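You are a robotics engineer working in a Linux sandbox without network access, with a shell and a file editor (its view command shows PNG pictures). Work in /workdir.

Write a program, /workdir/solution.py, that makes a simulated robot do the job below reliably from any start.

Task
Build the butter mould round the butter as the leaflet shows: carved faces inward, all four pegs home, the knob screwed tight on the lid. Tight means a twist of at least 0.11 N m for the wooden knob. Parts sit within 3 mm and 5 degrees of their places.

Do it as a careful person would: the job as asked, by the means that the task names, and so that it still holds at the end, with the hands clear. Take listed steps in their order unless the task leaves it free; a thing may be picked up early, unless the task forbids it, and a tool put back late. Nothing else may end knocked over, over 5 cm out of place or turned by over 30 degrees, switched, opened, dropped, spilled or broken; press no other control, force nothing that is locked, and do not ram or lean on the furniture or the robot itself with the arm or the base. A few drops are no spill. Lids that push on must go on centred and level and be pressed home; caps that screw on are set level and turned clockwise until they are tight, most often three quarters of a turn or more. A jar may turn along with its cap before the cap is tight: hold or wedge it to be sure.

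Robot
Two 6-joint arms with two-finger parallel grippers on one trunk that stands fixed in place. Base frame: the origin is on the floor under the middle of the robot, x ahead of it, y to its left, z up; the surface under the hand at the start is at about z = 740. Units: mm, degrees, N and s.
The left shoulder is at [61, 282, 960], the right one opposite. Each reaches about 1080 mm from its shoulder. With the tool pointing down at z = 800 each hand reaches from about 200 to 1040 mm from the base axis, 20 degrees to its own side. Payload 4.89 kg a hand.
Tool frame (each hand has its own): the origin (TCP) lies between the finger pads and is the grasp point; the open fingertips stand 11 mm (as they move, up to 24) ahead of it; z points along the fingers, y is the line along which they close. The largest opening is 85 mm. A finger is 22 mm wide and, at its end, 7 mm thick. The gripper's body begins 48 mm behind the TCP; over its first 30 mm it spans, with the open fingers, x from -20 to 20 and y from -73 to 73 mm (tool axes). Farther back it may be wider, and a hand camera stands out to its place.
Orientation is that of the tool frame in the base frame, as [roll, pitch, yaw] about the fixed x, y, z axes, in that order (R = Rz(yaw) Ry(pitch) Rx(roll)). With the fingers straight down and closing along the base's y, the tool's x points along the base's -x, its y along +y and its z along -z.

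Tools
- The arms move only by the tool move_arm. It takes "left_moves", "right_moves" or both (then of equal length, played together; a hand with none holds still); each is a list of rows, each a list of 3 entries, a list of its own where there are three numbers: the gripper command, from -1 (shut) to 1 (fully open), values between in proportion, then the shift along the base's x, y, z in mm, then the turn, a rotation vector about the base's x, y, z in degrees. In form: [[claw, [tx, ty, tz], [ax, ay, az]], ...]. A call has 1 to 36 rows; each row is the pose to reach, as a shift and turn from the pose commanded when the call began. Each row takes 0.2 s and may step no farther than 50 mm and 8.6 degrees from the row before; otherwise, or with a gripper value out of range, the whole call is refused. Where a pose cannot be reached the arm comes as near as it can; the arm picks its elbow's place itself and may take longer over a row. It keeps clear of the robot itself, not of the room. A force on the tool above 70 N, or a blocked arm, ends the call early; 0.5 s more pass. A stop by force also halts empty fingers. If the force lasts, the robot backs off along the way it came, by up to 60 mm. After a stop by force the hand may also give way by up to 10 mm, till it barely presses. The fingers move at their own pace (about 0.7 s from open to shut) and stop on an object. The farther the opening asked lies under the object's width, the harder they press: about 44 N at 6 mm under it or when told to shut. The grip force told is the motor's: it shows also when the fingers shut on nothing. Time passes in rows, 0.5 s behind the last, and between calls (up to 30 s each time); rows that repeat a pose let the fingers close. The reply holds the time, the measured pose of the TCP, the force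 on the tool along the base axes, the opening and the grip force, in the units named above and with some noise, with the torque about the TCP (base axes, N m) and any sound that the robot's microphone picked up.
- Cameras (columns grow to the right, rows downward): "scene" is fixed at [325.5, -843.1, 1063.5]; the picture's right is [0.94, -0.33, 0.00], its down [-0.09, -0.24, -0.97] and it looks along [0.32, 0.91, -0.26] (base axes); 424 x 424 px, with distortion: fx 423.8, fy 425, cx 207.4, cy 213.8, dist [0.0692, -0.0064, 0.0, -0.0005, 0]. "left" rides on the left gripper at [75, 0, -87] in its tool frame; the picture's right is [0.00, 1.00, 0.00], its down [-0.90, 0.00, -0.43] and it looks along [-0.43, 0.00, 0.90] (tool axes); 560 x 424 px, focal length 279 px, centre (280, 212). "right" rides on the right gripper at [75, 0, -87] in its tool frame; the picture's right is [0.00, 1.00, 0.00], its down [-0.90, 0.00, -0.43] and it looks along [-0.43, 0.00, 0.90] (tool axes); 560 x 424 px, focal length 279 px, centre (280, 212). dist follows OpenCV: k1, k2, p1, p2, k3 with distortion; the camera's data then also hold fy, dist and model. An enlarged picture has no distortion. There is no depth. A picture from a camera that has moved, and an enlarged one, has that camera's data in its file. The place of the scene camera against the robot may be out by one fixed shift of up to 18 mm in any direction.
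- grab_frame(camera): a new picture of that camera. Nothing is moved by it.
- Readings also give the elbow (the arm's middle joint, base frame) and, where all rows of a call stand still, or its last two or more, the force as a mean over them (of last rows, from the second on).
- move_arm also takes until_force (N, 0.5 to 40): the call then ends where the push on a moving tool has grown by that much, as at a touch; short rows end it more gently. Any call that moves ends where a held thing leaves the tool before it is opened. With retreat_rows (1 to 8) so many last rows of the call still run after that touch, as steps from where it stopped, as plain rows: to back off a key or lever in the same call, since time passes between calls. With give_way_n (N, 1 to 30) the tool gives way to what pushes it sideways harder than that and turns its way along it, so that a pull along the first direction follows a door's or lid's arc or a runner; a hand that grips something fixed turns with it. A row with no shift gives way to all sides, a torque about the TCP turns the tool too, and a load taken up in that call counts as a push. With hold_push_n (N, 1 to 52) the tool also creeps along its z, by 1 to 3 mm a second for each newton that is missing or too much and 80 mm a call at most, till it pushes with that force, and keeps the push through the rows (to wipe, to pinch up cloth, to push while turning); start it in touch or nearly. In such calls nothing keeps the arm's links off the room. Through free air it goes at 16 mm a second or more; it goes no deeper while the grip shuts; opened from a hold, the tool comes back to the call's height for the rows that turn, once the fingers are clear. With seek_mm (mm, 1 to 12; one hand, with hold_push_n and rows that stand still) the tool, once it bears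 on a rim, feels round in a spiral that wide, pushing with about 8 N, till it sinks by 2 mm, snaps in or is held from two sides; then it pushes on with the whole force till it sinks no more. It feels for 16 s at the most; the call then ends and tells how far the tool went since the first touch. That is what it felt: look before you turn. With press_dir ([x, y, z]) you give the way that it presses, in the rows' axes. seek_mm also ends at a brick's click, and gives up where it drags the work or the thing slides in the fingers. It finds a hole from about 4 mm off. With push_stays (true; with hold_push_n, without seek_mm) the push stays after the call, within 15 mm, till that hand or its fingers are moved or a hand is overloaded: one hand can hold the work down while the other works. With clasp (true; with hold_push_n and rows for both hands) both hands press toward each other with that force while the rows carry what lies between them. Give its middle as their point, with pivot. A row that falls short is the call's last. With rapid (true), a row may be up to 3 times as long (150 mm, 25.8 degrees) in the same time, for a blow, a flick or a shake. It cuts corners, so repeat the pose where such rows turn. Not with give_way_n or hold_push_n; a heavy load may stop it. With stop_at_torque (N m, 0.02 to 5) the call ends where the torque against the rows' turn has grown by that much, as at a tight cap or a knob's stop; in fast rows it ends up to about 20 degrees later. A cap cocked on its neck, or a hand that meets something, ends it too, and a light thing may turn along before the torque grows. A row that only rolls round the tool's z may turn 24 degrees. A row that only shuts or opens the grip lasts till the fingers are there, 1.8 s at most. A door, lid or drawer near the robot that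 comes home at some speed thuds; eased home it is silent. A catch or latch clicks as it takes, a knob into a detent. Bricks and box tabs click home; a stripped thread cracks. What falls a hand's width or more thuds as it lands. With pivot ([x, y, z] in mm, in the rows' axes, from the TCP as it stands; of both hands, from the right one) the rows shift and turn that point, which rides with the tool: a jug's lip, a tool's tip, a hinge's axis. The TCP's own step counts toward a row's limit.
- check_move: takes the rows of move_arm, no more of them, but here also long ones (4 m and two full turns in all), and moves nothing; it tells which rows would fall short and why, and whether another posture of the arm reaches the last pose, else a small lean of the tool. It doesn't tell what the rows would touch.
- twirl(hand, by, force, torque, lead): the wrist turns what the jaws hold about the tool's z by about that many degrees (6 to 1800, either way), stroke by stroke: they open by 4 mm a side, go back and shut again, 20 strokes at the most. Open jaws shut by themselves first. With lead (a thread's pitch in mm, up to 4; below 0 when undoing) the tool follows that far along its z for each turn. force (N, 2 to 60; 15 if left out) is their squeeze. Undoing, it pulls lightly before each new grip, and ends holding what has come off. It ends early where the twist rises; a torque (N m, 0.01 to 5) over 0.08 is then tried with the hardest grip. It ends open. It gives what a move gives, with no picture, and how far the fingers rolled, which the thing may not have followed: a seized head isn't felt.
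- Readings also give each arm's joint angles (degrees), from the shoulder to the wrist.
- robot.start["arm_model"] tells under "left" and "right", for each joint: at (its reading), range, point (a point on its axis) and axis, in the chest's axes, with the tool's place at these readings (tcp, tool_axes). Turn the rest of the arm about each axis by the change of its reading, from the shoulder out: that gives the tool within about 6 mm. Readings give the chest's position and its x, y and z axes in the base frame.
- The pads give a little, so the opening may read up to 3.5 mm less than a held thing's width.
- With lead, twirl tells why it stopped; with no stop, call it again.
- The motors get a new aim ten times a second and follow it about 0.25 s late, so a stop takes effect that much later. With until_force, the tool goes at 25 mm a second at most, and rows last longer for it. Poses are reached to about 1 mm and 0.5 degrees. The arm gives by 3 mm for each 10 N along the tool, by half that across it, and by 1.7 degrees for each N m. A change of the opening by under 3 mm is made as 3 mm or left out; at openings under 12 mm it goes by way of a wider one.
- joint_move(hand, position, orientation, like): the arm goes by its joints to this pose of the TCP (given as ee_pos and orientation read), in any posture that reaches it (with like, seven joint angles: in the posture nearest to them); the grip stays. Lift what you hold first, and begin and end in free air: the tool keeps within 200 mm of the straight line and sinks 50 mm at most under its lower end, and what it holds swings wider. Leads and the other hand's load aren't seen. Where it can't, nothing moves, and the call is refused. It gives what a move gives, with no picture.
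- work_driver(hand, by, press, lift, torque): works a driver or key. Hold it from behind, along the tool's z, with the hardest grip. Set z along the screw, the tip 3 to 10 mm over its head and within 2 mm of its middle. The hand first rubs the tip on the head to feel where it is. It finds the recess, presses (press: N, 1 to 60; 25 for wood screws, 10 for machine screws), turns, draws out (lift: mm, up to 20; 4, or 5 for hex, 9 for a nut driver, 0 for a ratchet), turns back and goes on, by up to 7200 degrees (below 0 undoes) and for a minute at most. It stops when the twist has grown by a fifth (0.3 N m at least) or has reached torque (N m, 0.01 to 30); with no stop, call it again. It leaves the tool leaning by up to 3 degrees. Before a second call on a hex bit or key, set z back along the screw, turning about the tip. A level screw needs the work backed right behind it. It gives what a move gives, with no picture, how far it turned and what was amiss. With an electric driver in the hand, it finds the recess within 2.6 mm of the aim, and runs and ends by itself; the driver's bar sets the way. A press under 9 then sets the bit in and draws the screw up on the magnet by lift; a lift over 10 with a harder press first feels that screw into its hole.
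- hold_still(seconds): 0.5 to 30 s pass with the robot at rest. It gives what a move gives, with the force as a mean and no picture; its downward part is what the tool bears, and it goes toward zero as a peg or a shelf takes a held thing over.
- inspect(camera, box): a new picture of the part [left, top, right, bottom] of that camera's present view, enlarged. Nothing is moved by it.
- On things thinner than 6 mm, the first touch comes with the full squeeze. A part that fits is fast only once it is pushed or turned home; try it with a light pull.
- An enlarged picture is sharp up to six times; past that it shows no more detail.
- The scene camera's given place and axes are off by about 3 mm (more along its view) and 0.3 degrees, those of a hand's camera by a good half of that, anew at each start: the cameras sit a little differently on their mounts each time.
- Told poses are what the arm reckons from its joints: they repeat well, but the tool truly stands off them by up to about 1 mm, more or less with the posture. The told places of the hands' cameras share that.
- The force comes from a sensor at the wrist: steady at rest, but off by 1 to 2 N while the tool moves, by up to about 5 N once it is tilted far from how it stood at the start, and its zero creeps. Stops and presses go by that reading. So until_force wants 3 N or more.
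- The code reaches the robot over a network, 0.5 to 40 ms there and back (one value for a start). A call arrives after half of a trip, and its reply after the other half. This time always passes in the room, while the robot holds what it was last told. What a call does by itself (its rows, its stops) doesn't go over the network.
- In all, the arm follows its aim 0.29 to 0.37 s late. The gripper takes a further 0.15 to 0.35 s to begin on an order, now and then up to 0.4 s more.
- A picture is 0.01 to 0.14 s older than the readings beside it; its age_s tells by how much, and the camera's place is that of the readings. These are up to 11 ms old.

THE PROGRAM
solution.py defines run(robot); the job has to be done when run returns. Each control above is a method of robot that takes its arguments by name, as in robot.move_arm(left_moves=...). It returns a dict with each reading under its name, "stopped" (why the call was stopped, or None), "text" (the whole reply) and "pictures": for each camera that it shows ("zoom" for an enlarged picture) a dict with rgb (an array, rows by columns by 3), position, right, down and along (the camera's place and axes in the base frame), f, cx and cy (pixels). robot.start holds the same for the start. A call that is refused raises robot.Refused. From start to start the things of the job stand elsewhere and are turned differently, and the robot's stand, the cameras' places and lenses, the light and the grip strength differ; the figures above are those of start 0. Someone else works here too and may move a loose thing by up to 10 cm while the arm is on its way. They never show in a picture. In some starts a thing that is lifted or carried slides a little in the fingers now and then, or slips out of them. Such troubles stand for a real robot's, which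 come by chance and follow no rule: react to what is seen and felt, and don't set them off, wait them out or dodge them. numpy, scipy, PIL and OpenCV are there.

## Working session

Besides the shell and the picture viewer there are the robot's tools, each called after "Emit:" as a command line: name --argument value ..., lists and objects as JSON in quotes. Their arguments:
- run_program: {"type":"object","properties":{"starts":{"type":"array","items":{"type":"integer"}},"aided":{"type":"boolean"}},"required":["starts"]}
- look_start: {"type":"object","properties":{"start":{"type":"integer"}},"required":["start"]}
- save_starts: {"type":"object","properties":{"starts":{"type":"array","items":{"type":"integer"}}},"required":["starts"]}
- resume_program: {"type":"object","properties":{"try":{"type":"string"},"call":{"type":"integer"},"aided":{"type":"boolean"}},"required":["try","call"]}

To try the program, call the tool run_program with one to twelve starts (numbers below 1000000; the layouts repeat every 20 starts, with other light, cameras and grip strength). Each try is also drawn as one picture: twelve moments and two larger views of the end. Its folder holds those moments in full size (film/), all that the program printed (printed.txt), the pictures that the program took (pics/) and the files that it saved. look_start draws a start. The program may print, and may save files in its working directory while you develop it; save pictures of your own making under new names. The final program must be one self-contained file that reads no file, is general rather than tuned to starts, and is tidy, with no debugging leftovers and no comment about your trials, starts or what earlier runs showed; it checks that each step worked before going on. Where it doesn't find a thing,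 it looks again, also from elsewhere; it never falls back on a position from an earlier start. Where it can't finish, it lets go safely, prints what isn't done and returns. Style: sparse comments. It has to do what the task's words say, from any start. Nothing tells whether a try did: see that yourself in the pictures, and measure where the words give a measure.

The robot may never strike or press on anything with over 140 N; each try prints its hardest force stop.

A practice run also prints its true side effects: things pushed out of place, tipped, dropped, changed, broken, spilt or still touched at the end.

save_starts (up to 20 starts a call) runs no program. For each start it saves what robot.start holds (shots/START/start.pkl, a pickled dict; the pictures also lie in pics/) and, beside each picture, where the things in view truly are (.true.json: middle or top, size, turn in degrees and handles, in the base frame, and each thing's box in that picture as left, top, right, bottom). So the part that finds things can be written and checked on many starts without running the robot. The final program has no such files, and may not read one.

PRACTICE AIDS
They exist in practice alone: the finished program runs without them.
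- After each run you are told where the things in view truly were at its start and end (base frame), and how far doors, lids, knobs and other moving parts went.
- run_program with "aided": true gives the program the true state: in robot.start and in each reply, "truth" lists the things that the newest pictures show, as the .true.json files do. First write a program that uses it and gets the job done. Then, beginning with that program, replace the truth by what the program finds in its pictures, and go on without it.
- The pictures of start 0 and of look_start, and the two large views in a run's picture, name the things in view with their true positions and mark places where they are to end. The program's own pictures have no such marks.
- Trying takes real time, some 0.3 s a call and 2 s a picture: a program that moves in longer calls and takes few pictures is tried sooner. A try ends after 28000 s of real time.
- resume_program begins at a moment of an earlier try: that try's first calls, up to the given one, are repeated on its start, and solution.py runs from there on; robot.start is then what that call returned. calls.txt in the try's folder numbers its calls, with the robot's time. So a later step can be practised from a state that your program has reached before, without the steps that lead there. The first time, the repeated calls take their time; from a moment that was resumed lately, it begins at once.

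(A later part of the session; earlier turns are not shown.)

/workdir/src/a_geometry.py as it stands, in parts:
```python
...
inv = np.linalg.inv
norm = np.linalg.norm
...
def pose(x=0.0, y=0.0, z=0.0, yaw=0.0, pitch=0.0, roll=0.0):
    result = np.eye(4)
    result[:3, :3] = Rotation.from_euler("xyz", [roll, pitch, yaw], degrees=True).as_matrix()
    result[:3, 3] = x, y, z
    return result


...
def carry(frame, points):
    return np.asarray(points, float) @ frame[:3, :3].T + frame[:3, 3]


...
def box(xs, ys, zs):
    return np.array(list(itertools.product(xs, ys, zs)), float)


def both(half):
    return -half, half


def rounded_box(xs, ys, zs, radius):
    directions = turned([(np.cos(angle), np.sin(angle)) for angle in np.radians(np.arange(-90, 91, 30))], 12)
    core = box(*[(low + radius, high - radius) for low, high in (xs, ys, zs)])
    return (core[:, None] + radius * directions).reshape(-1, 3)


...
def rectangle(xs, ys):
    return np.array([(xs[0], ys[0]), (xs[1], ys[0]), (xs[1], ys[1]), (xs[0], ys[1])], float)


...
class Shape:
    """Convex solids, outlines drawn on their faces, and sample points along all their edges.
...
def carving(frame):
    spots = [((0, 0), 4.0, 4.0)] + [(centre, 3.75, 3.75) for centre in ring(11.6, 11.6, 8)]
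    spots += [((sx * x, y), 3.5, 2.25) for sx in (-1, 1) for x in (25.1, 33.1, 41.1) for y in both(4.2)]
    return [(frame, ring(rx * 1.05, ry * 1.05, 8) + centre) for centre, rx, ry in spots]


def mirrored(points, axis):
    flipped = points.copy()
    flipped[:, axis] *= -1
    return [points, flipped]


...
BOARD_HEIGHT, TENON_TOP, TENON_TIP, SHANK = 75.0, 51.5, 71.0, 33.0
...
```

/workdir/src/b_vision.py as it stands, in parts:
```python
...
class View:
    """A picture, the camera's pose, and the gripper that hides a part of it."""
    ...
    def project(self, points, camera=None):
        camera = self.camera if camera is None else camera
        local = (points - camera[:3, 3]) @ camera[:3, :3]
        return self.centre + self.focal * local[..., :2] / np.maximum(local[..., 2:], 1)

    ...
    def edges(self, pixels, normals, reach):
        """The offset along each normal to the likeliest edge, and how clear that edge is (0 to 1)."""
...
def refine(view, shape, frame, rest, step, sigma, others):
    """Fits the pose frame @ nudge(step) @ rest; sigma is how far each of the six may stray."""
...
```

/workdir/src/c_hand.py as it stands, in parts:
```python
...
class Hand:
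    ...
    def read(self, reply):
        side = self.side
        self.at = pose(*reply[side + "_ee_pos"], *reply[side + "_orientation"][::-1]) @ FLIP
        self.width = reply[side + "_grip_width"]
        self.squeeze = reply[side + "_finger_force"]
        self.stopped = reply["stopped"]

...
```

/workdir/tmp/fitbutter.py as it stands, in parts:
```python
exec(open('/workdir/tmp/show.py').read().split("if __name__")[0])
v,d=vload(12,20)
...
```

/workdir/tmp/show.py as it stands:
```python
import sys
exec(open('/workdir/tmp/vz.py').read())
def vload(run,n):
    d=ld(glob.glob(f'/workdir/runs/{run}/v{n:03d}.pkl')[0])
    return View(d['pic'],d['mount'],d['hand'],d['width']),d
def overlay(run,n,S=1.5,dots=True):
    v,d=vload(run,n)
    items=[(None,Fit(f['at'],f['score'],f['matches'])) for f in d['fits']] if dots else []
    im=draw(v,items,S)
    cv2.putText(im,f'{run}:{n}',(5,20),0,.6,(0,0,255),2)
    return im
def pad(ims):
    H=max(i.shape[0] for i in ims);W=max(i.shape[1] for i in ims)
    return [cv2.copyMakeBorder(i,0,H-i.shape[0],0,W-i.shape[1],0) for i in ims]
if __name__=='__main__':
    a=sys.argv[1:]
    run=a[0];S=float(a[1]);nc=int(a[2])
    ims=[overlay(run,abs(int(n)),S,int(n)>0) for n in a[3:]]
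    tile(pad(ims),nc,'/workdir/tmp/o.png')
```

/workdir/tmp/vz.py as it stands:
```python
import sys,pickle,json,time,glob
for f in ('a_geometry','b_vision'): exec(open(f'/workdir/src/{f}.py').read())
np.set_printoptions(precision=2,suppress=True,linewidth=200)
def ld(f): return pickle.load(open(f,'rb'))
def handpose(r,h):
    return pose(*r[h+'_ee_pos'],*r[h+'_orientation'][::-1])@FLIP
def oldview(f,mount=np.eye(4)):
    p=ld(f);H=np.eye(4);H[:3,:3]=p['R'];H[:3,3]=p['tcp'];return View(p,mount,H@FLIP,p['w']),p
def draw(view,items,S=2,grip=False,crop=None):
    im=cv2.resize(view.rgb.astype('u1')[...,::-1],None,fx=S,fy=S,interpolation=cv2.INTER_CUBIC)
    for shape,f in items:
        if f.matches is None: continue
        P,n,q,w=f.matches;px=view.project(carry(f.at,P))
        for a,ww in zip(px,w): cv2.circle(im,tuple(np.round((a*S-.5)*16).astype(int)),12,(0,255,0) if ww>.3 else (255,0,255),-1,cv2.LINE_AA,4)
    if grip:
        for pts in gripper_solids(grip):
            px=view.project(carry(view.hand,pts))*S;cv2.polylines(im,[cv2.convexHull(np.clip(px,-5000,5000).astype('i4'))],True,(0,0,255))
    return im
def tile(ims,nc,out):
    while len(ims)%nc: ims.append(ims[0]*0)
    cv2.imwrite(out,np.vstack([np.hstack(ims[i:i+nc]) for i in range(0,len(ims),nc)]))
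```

View /workdir/tmp/o.png

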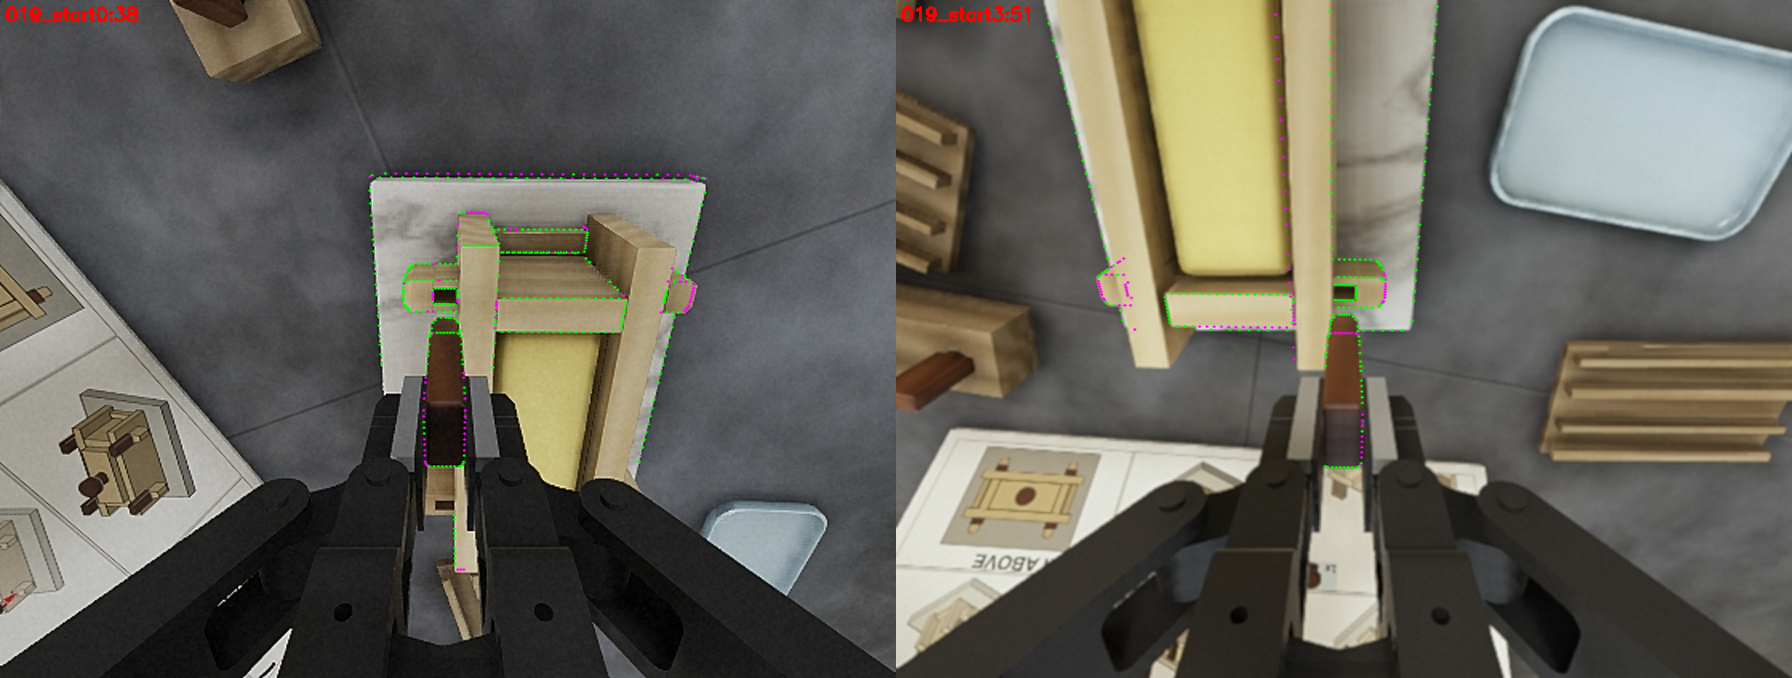

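```bash
cd /workdir; cat > tmp/tune.py <<'EOF'
exec(open('/workdir/tmp/show.py').read().split("if __name__")[0])
import os
def collect(name,runs,minscore=.7,maxn=24,cond=lambda f,d:True):
    out=[]
    for r in runs:
        for p in sorted(glob.glob(f'/workdir/runs/{r}/v*.pkl')):
            d=ld(p)
            if np.allclose(d['mount'],np.eye(4)): continue
            for f in d['fits']:
                if f['name']==name and not f.get('det') and f['score']>minscore and cond(f,d): out.append((d,f))
    out=out[::max(1,len(out)//maxn)]
    return [(View(d['pic'],d['mount'],d['hand'],d['width']),f) for d,f in out]
def cost(shape,data,sig):
    tot=[]
    for v,f in data:
        g=refine(v,shape,f['at'],np.eye(4),np.zeros(6),sig,[(globals()[a],b) for a,b in f['others']])
        if not g.count: continue
        P,n,q,w=g.matches
        miss=((v.project(carry(g.at,P))-q)*n).sum(1)
        _,cl=v.edges(v.project(carry(g.at,P)),n,2)
        tot.append(np.mean(cl*np.exp(-(miss/.9)**2)))
    return np.mean(tot)
def tune(make,p,data,sig=np.array([3,3,.3,0,0,2.]),steps=(.6,.3)):
    best=cost(make(**p),data,sig);print('start',best,len(data),flush=True)
    for st in steps:
        for k in p:
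            for s in (st,-st):
                moved=False
                while True:
                    q=dict(p);q[k]=round(q[k]+s,2)
                    try: c=cost(make(**q),data,sig)
                    except Exception: break
                    if c>best+.0008: best,p,moved=c,q,True
                    else: break
                if moved: break
        print(st,round(best,4),p,flush=True)
R=['019_start0','019_start2','019_start3','012_start0']
def bed(mx,my,bev,bx,by,ch,c0,c1,cy,top):
    return Shape("stone",[np.vstack([box(both(mx),both(my),(0,22-bev)),box(both(mx-bev),both(my-bev),[22])]),
     np.vstack([box(both(bx), both(by), (22, top-ch)), box(both(bx-ch), both(by), [top])]),
     *mirrored(np.vstack([box((c0,c1), both(cy), (22, top-ch)), box((c0+ch,c1), both(cy), [top])]), 0)],carving(pose(z=top)))
def end(t,w,h,z0,z1,tip,ch,chz,hx,hy,hc):
    return Shape("wood",[box(both(t), both(w), (0,h)),
     *mirrored(np.vstack([box(both(t), (w, tip-ch), (z0,z1)), box(both(t-chz), [tip], (z0+chz,z1-chz))]), 1)],
    [(pose(y=y, z=z1), rectangle(both(hx), both(hy))) for y in both(hc)])
def side(l,t,h,wx,wz,wc):
    return Shape("wood",[box(both(l), both(t), (0,h))],[(pose(x, y, 37.5, roll=-90 * np.sign(y)), rectangle(both(wx), both(wz))) for x in both(wc) for y in both(t)])
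def peg(hx,hy,top,r,sx,tx,ty,tz):
    return Shape("walnut",[rounded_box(both(hx), both(hy), (SHANK, top), r),np.vstack([box(both(sx), both(hy), (tz, SHANK)), box(both(tx), both(ty), [0])])])
if __name__=='__main__':
  for a in sys.argv[1:]:
    print(a)
    if a=='bed': tune(bed,dict(mx=115,my=92,bev=.7,bx=59.5,by=27.6,ch=1.5,c0=76.5,c1=89.5,cy=27.6,top=32),collect('BED',R,maxn=14))
    if a=='end': tune(end,dict(t=8,w=28,h=75,z0=23.5,z1=51.5,tip=71,ch=3.5,chz=3,hx=4,hy=6,hc=50.5),collect('END',R,maxn=20))
    if a=='side': tune(side,dict(l=98,t=8,h=75,wx=8.5,wz=14.5,wc=68),collect('SIDE',R,.65,maxn=20))
    if a=='peg': tune(peg,dict(hx=11,hy=5.5,top=77,r=1.5,sx=3.5,tx=2.2,ty=3.2,tz=9.5),collect('PEG',R,.77,maxn=14))
EOF
(OMP_NUM_THREADS=1 python3 tmp/tune.py bed side > tmp/tune1.txt 2>&1 &) ; OMP_NUM_THREADS=1 python3 tmp/tune.py end peg > tmp/tune2.txt 2>&1; sleep 5; cat tmp/tune1.txt tmp/tune2.txt
```

```text
bed
start 0.8352111373258978 14
0.6 0.8767 {'mx': 115, 'my': 92, 'bev': 0.7, 'bx': 59.5, 'by': 27.6, 'ch': 1.5, 'c0': 75.9, 'c1': 90.1, 'cy': 27.6, 'top': 32.6}
0.3 0.8836 {'mx': 115, 'my': 92, 'bev': 0.4, 'bx': 59.5, 'by': 27.6, 'ch': 1.5, 'c0': 75.9, 'c1': 90.1, 'cy': 27.9, 'top': 32.9}
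side
start 0.7092952451279463 21
0.6 0.7363 {'l': 98.6, 't': 8, 'h': 75, 'wx': 6.7, 'wz': 14.5, 'wc': 68}
0.3 0.7363 {'l': 98.6, 't': 8, 'h': 75, 'wx': 6.7, 'wz': 14.5, 'wc': 68}
end
start 0.7472806636848563 21
0.6 0.7763 {'t': 8, 'w': 28, 'h': 75, 'z0': 23.5, 'z1': 52.1, 'tip': 71, 'ch': 3.5, 'chz': 2.4, 'hx': 4, 'hy': 6, 'hc': 50.5}
0.3 0.7876 {'t': 8, 'w': 28, 'h': 75, 'z0': 24.4, 'z1': 52.1, 'tip': 71, 'ch': 3.5, 'chz': 2.4, 'hx': 3.7, 'hy': 6, 'hc': 50.5}
peg
start 0.7185108850525782 19
0.6 0.7196 {'hx': 11, 'hy': 5.5, 'top': 77, 'r': 1.5, 'sx': 4.1, 'tx': 2.2, 'ty': 3.2, 'tz': 9.5}
0.3 0.7282 {'hx': 11, 'hy': 5.5, 'top': 76.7, 'r': 1.5, 'sx': 4.1, 'tx': 2.5, 'ty': 2.9, 'tz': 9.5}
```

```bash
cd /workdir; python3 - <<'EOF'
exec(open('/workdir/tmp/vz.py').read())
def things(s):
    T={}
    for ss in (s,s+20):
      for f in glob.glob(f'/workdir/shots/{ss}/pics/*.true.json'):
        j=json.load(open(f)); j=j if isinstance(j,list) else j.get('things',j)
        for t in j: T.setdefault((t['name'],tuple(t['centre'])),t)
    return list(T.values())
def dist(p,t):
    l=carry(inv(pose(*t['centre'],t['yaw'])),[*p[:2],0])[:2]
    return norm(np.maximum(np.abs(l)-np.array(t['size'][:2])/2,0))
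for s in range(20):
    T=things(s);g=lambda n:[t for t in T if t['name']==n]
    L=g('leaflet');row=[s]
    if L:
        L=L[0];row+=['leaf',L['centre'][:2],L['yaw']]
        for n in ('marble bed','wooden knob','mould lid','locking peg','carved side','cold butter','end board'):
            if g(n): row+=[n.split()[1][:4],int(min(dist(t['centre'],L) for t in g(n)))]
    for a,b in (('wooden knob','peg block'),('mould lid','peg block'),('wooden knob','short draining stand')):
        if g(a) and g(b): row+=[a[-4:]+'-'+b[:3],int(dist(g(a)[0]['centre'],g(b)[0]))]
    print(*row)
print(g('leaflet'),g('peg block'))
EOF
```

```text
0 knob-peg 107  lid-peg 234 knob-sho 233
1 leaf [855.0, 113.0] -95.0 bed 232 knob 141 lid 419 peg 128 side 98 butt 331 boar 300 knob-peg 55  lid-peg 134 knob-sho 213
2 knob-peg 214  lid-peg 128 knob-sho 158
3 leaf [931.0, -6.0] -83.0 bed 231 knob 348 lid 318 peg 88 side 131 butt 248 boar 170 knob-sho 148
4 knob-peg 136  lid-peg 141 knob-sho 310
5 knob-peg 193  lid-peg 92 knob-sho 66
6 knob-peg 139  lid-peg 161 knob-sho 173
7 knob-peg 160  lid-peg 124 knob-sho 234
8 knob-peg 93  lid-peg 262 knob-sho 186
9 knob-peg 177  lid-peg 156 knob-sho 277
10 knob-peg 94  lid-peg 120 knob-sho 210
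11 knob-peg 86  lid-peg 154 knob-sho 182
12 knob-peg 164  lid-peg 83 knob-sho 79
13 knob-peg 103  lid-peg 168 knob-sho 217
14 knob-peg 149  lid-peg 130 knob-sho 144
15 knob-peg 46  lid-peg 148 knob-sho 97
16 knob-peg 173  lid-peg 210 knob-sho 203
17 knob-peg 255  lid-peg 94 knob-sho 121
18 knob-peg 59  lid-peg 160 knob-sho 155
19 knob-peg 38  lid-peg 120 knob-sho 151
[] [{'name': 'peg block', 'centre': [628.0, -261.0, 760.0], 'size': [190.0, 48.0, 40.0], 'yaw': -97.0, 'tilt': 0, 'foot_top_z': [740.0, 780.0], 'box': [211, 214, 257, 243]}]
```

```bash
cd /workdir; grep -l twirl runs/*/solution.py; for r in 009 010 011; do echo == $r; grep -n "twirl" -B6 -A6 runs/${r}_start1/solution.py | tail -32; grep -v "^left\|^chest\|elbow\|joint angles" runs/${r}_start1/printed.txt | cut -c1-260 | tail -42; done 2>/dev/null | tail -120
```

```text
runs/009_start1/solution.py
runs/011_start1/solution.py
runs/012_start0/solution.py
runs/019_start0/solution.py
runs/019_start2/solution.py
runs/019_start3/solution.py
== 009
57-B=np.array([517,21,0.]);BY=-31
58-def bp(x,y,z): return B+Rz(BY)@[x,y,z]
59-def loc(r,name): return [((Rz(-BY)@(np.array(c)-B)).round(1).tolist(),y,t) for c,y,t in tr(r,name)]
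60-def run(robot):
61-    L=Arm(robot,'left');R=Arm(robot,'right')
62-    for i in range(6):
63:        r=R.upd(robot.twirl(hand='right',by=360,force=15,torque=0.16,lead=2.5));R.say('tw');print(r['text'].split('chest axes')[-1],[k for k in r])
64-        r=R.snap('k');print(loc(r,'wooden knob'),loc(r,'mould lid'))
tw 374.2 [516.9  21.5 896.1] [-179.8, 0.0, 149.0] F [0.3 0.  0. ] T [0.01, 0.04, -0.03] w 52.1 0.0 ['fingers rolled: 360.0', 'strokes: 4']
: [[1.0, 0.0, 0.0], [0.0, 1.0, 0.0], [0.0, 0.0, 1.0]]
fingers rolled: 360.0
[([-0.5, 0.9, 875.0], 49.0, 0)] [([-0.5, 0.9, 844.0], -33.0, 0)]
tw 405.0 [517.5  21.3 895.8] [-179.5, 0.4, 149.3] F [ 0.5 -0.1 -0.1] T [0.03, 0.07, -0.02] w 52.4 0.1 ['fingers rolled: 360.0', 'strokes: 4']
: [[1.0, 0.0, 0.0], [0.0, 1.0, 0.0], [0.0, 0.0, 1.0]]
fingers rolled: 360.0
[([0.0, 0.0, 874.0], 50.0, 0)] [([0.0, 0.0, 844.0], -33.0, 0)]
tw 436.2 [518.   21.2 894.7] [-179.1, 0.1, 149.3] F [ 1.   0.1 -0.5] T [0.01, 0.12, -0.02] w 52.4 0.1 ['fingers rolled: 360.0', 'strokes: 4']
: [[1.0, 0.0, 0.0], [0.0, 1.0, 0.0], [0.0, 0.0, 1.0]]
fingers rolled: 360.0
[([0.0, 0.0, 872.0], 49.0, 0)] [([0.0, 0.0, 844.0], -33.0, 0)]
tw 467.2 [519.1  21.3 893.6] [-178.9, 0.5, 149.3] F [ 0.2 -0.3 -0.9] T [0.07, 0.02, -0.01] w 52.4 0.1 ['fingers rolled: 360.0', 'strokes: 4']
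: [[1.0, 0.0, 0.0], [0.0, 1.0, 0.0], [0.0, 0.0, 1.0]]
fingers rolled: 360.0
[([0.3, 1.4, 871.0], 49.0, 0)] [([0.3, 1.4, 844.0], -32.0, 0)]
tw 497.7 [519.   22.5 892.4] [-178.3, 0.3, 148.9] F [ 0.5  0.1 -0.3] T [-0.01, 0.07, -0.01] w 52.4 0.1 ['fingers rolled: 360.0', 'strokes: 4']
: [[1.0, 0.0, 0.0], [0.0, 1.0, 0.0], [0.0, 0.0, 1.0]]
fingers rolled: 360.0
[([0.3, 1.4, 870.0], 47.0, 0)] [([0.3, 1.4, 844.0], -32.0, 0)]
tw 536.9 [517.7  22.4 891.9] [-178.7, -1.9, -151.4] F [ 0.5  0.1 -0.3] T [0.0, 0.08, 0.0] w 52.4 0.1 ['fingers rolled: 319.0', 'strokes: 5', 'stopped: the twist at the wrist rose to the torque asked for']
: [[1.0, 0.0, 0.0], [0.0, 1.0, 0.0], [0.0, 0.0, 1.0]]
fingers rolled: 319.0
strokes: 5
[([-0.5, 0.9, 869.0], 50.0, 0)] [([-0.5, 0.9, 844.0], -30.0, 0)]
== 010
grip 10.1 [ 744.9 -230.5  790.2] [179.9, 0.1, 171.8] F [ 0.1 -0.2  0. ] T [0.04, 0.02, -0.01] w 35.6 20.4 []
grip 23.4 [ 745.2 -230.2  790.3] [179.8, 0.0, 172.3] F [ 0.6  0.2 -0.1] T [0.01, 0.07, 0.0] w 50.5 0.0 []
grip 30.7 [ 670. -195.  832.] [180.0, 0.3, -97.8] F [-0.1  0.  -0.1] T [0.04, -0.02, 0.0] w 11.1 20.4 []
grip 45.9 [ 669.9 -195.2  831.8] [-179.9, 0.3, -97.8] F [0.5 0.  0.2] T [0.02, 0.06, 0.01] w 35.1 0.0 []
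grip 48.5 [ 670.  -195.   929.9] [179.8, 0.0, -97.8] F [ 0.2  0.  -0.5] T [0.0, 0.01, -0.02] w 0.0 15.8 []
grip 56.6 [ 520.3 -149.8 1019.4] [-179.9, 0.0, -90.1] F [ 0.3 -0.1 -0.4] T [0.02, 0.02, 0.01] w 45.6 0.1 []
grip 64.9 [ 520.1 -149.9 1019.4] [-179.9, 0.1, -89.8] F [ 0.3 -0.6  0. ] T [0.11, 0.03, -0.01] w 85.3 0.0 []
== 011
55-def tr(r,name):
56-    return [(t['centre'],t['yaw'],t['tilt']) for t in r.get('truth') or [] if t['name']==name]
57-def run(robot):
58-    R=Arm(robot,'right')
59-    R.go([517,21.5,891],-31,hold=1)
60-    for tq in (0.2,0.25,0.3,0.4):
61:        r=R.upd(robot.twirl(hand='right',by=180,force=15,torque=tq,lead=1.25));R.say('tw');
62-        r=R.snap('k');print(tr(r,'wooden knob'),tr(r,'mould lid'),tr(r,'marble bed'),tr(r,'carved side'))
tw 552.0 [517.3  21.4 891.2] [-180.0, -0.3, 138.8] F [ 0.7  0.1 -0.6] T [0.01, 0.08, -0.02] w 52.9 0.0 ['fingers rolled: 1.0', 'strokes: 2', 'stopped: the twist at the wrist rose to the torque asked for']
[([517.0, 22.0, 869.0], 49.0, 0)] [([517.0, 22.0, 844.0], -31.0, 0)] [([517.0, 21.0, 756.0], -31.0, 0)] [([537.0, 52.0, 800.0], -32.0, 0), ([497.0, -10.0, 800.0], 148.0, 0)]
tw 565.5 [517.2  21.3 891.5] [-180.0, -0.4, 123.1] F [ 0.4  0.2 -0.6] T [-0.02, 0.06, -0.02] w 53.2 0.0 ['fingers rolled: 7.0', 'strokes: 2', 'stopped: the twist at the wrist rose to the torque asked for']
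[([517.0, 21.0, 869.0], 48.0, 0)] [([517.0, 21.0, 844.0], -32.0, 0)] [([517.0, 21.0, 756.0], -31.0, 0)] [([537.0, 52.0, 800.0], -32.0, 0), ([497.0, -10.0, 800.0], 148.0, 0)]
tw 578.8 [517.5  21.5 891.3] [-180.0, -0.4, 113.5] F [ 0.2  0.5 -0.3] T [-0.03, 0.05, -0.01] w 52.9 0.1 ['fingers rolled: 7.0', 'strokes: 2', 'stopped: the twist at the wrist rose to the torque asked for']
[([517.0, 21.0, 869.0], 50.0, 0)] [([517.0, 21.0, 844.0], -30.0, 0)] [([517.0, 21.0, 756.0], -31.0, 0)] [([537.0, 53.0, 800.0], -32.0, 0), ([497.0, -10.0, 800.0], 148.0, 0)]
tw 592.1 [517.4  21.6 891.5] [-179.9, -0.4, 91.4] F [ 0.6  0.1 -0.3] T [-0.01, 0.07, -0.03] w 53.7 0.1 ['fingers rolled: 9.0', 'strokes: 2', 'stopped: the twist at the wrist rose to the torque asked for']
[([517.0, 21.0, 869.0], 50.0, 0)] [([517.0, 21.0, 844.0], -30.0, 0)] [([517.0, 21.0, 756.0], -31.0, 0)] [([537.0, 53.0, 800.0], -32.0, 0), ([497.0, -10.0, 800.0], 148.0, 0)]
```

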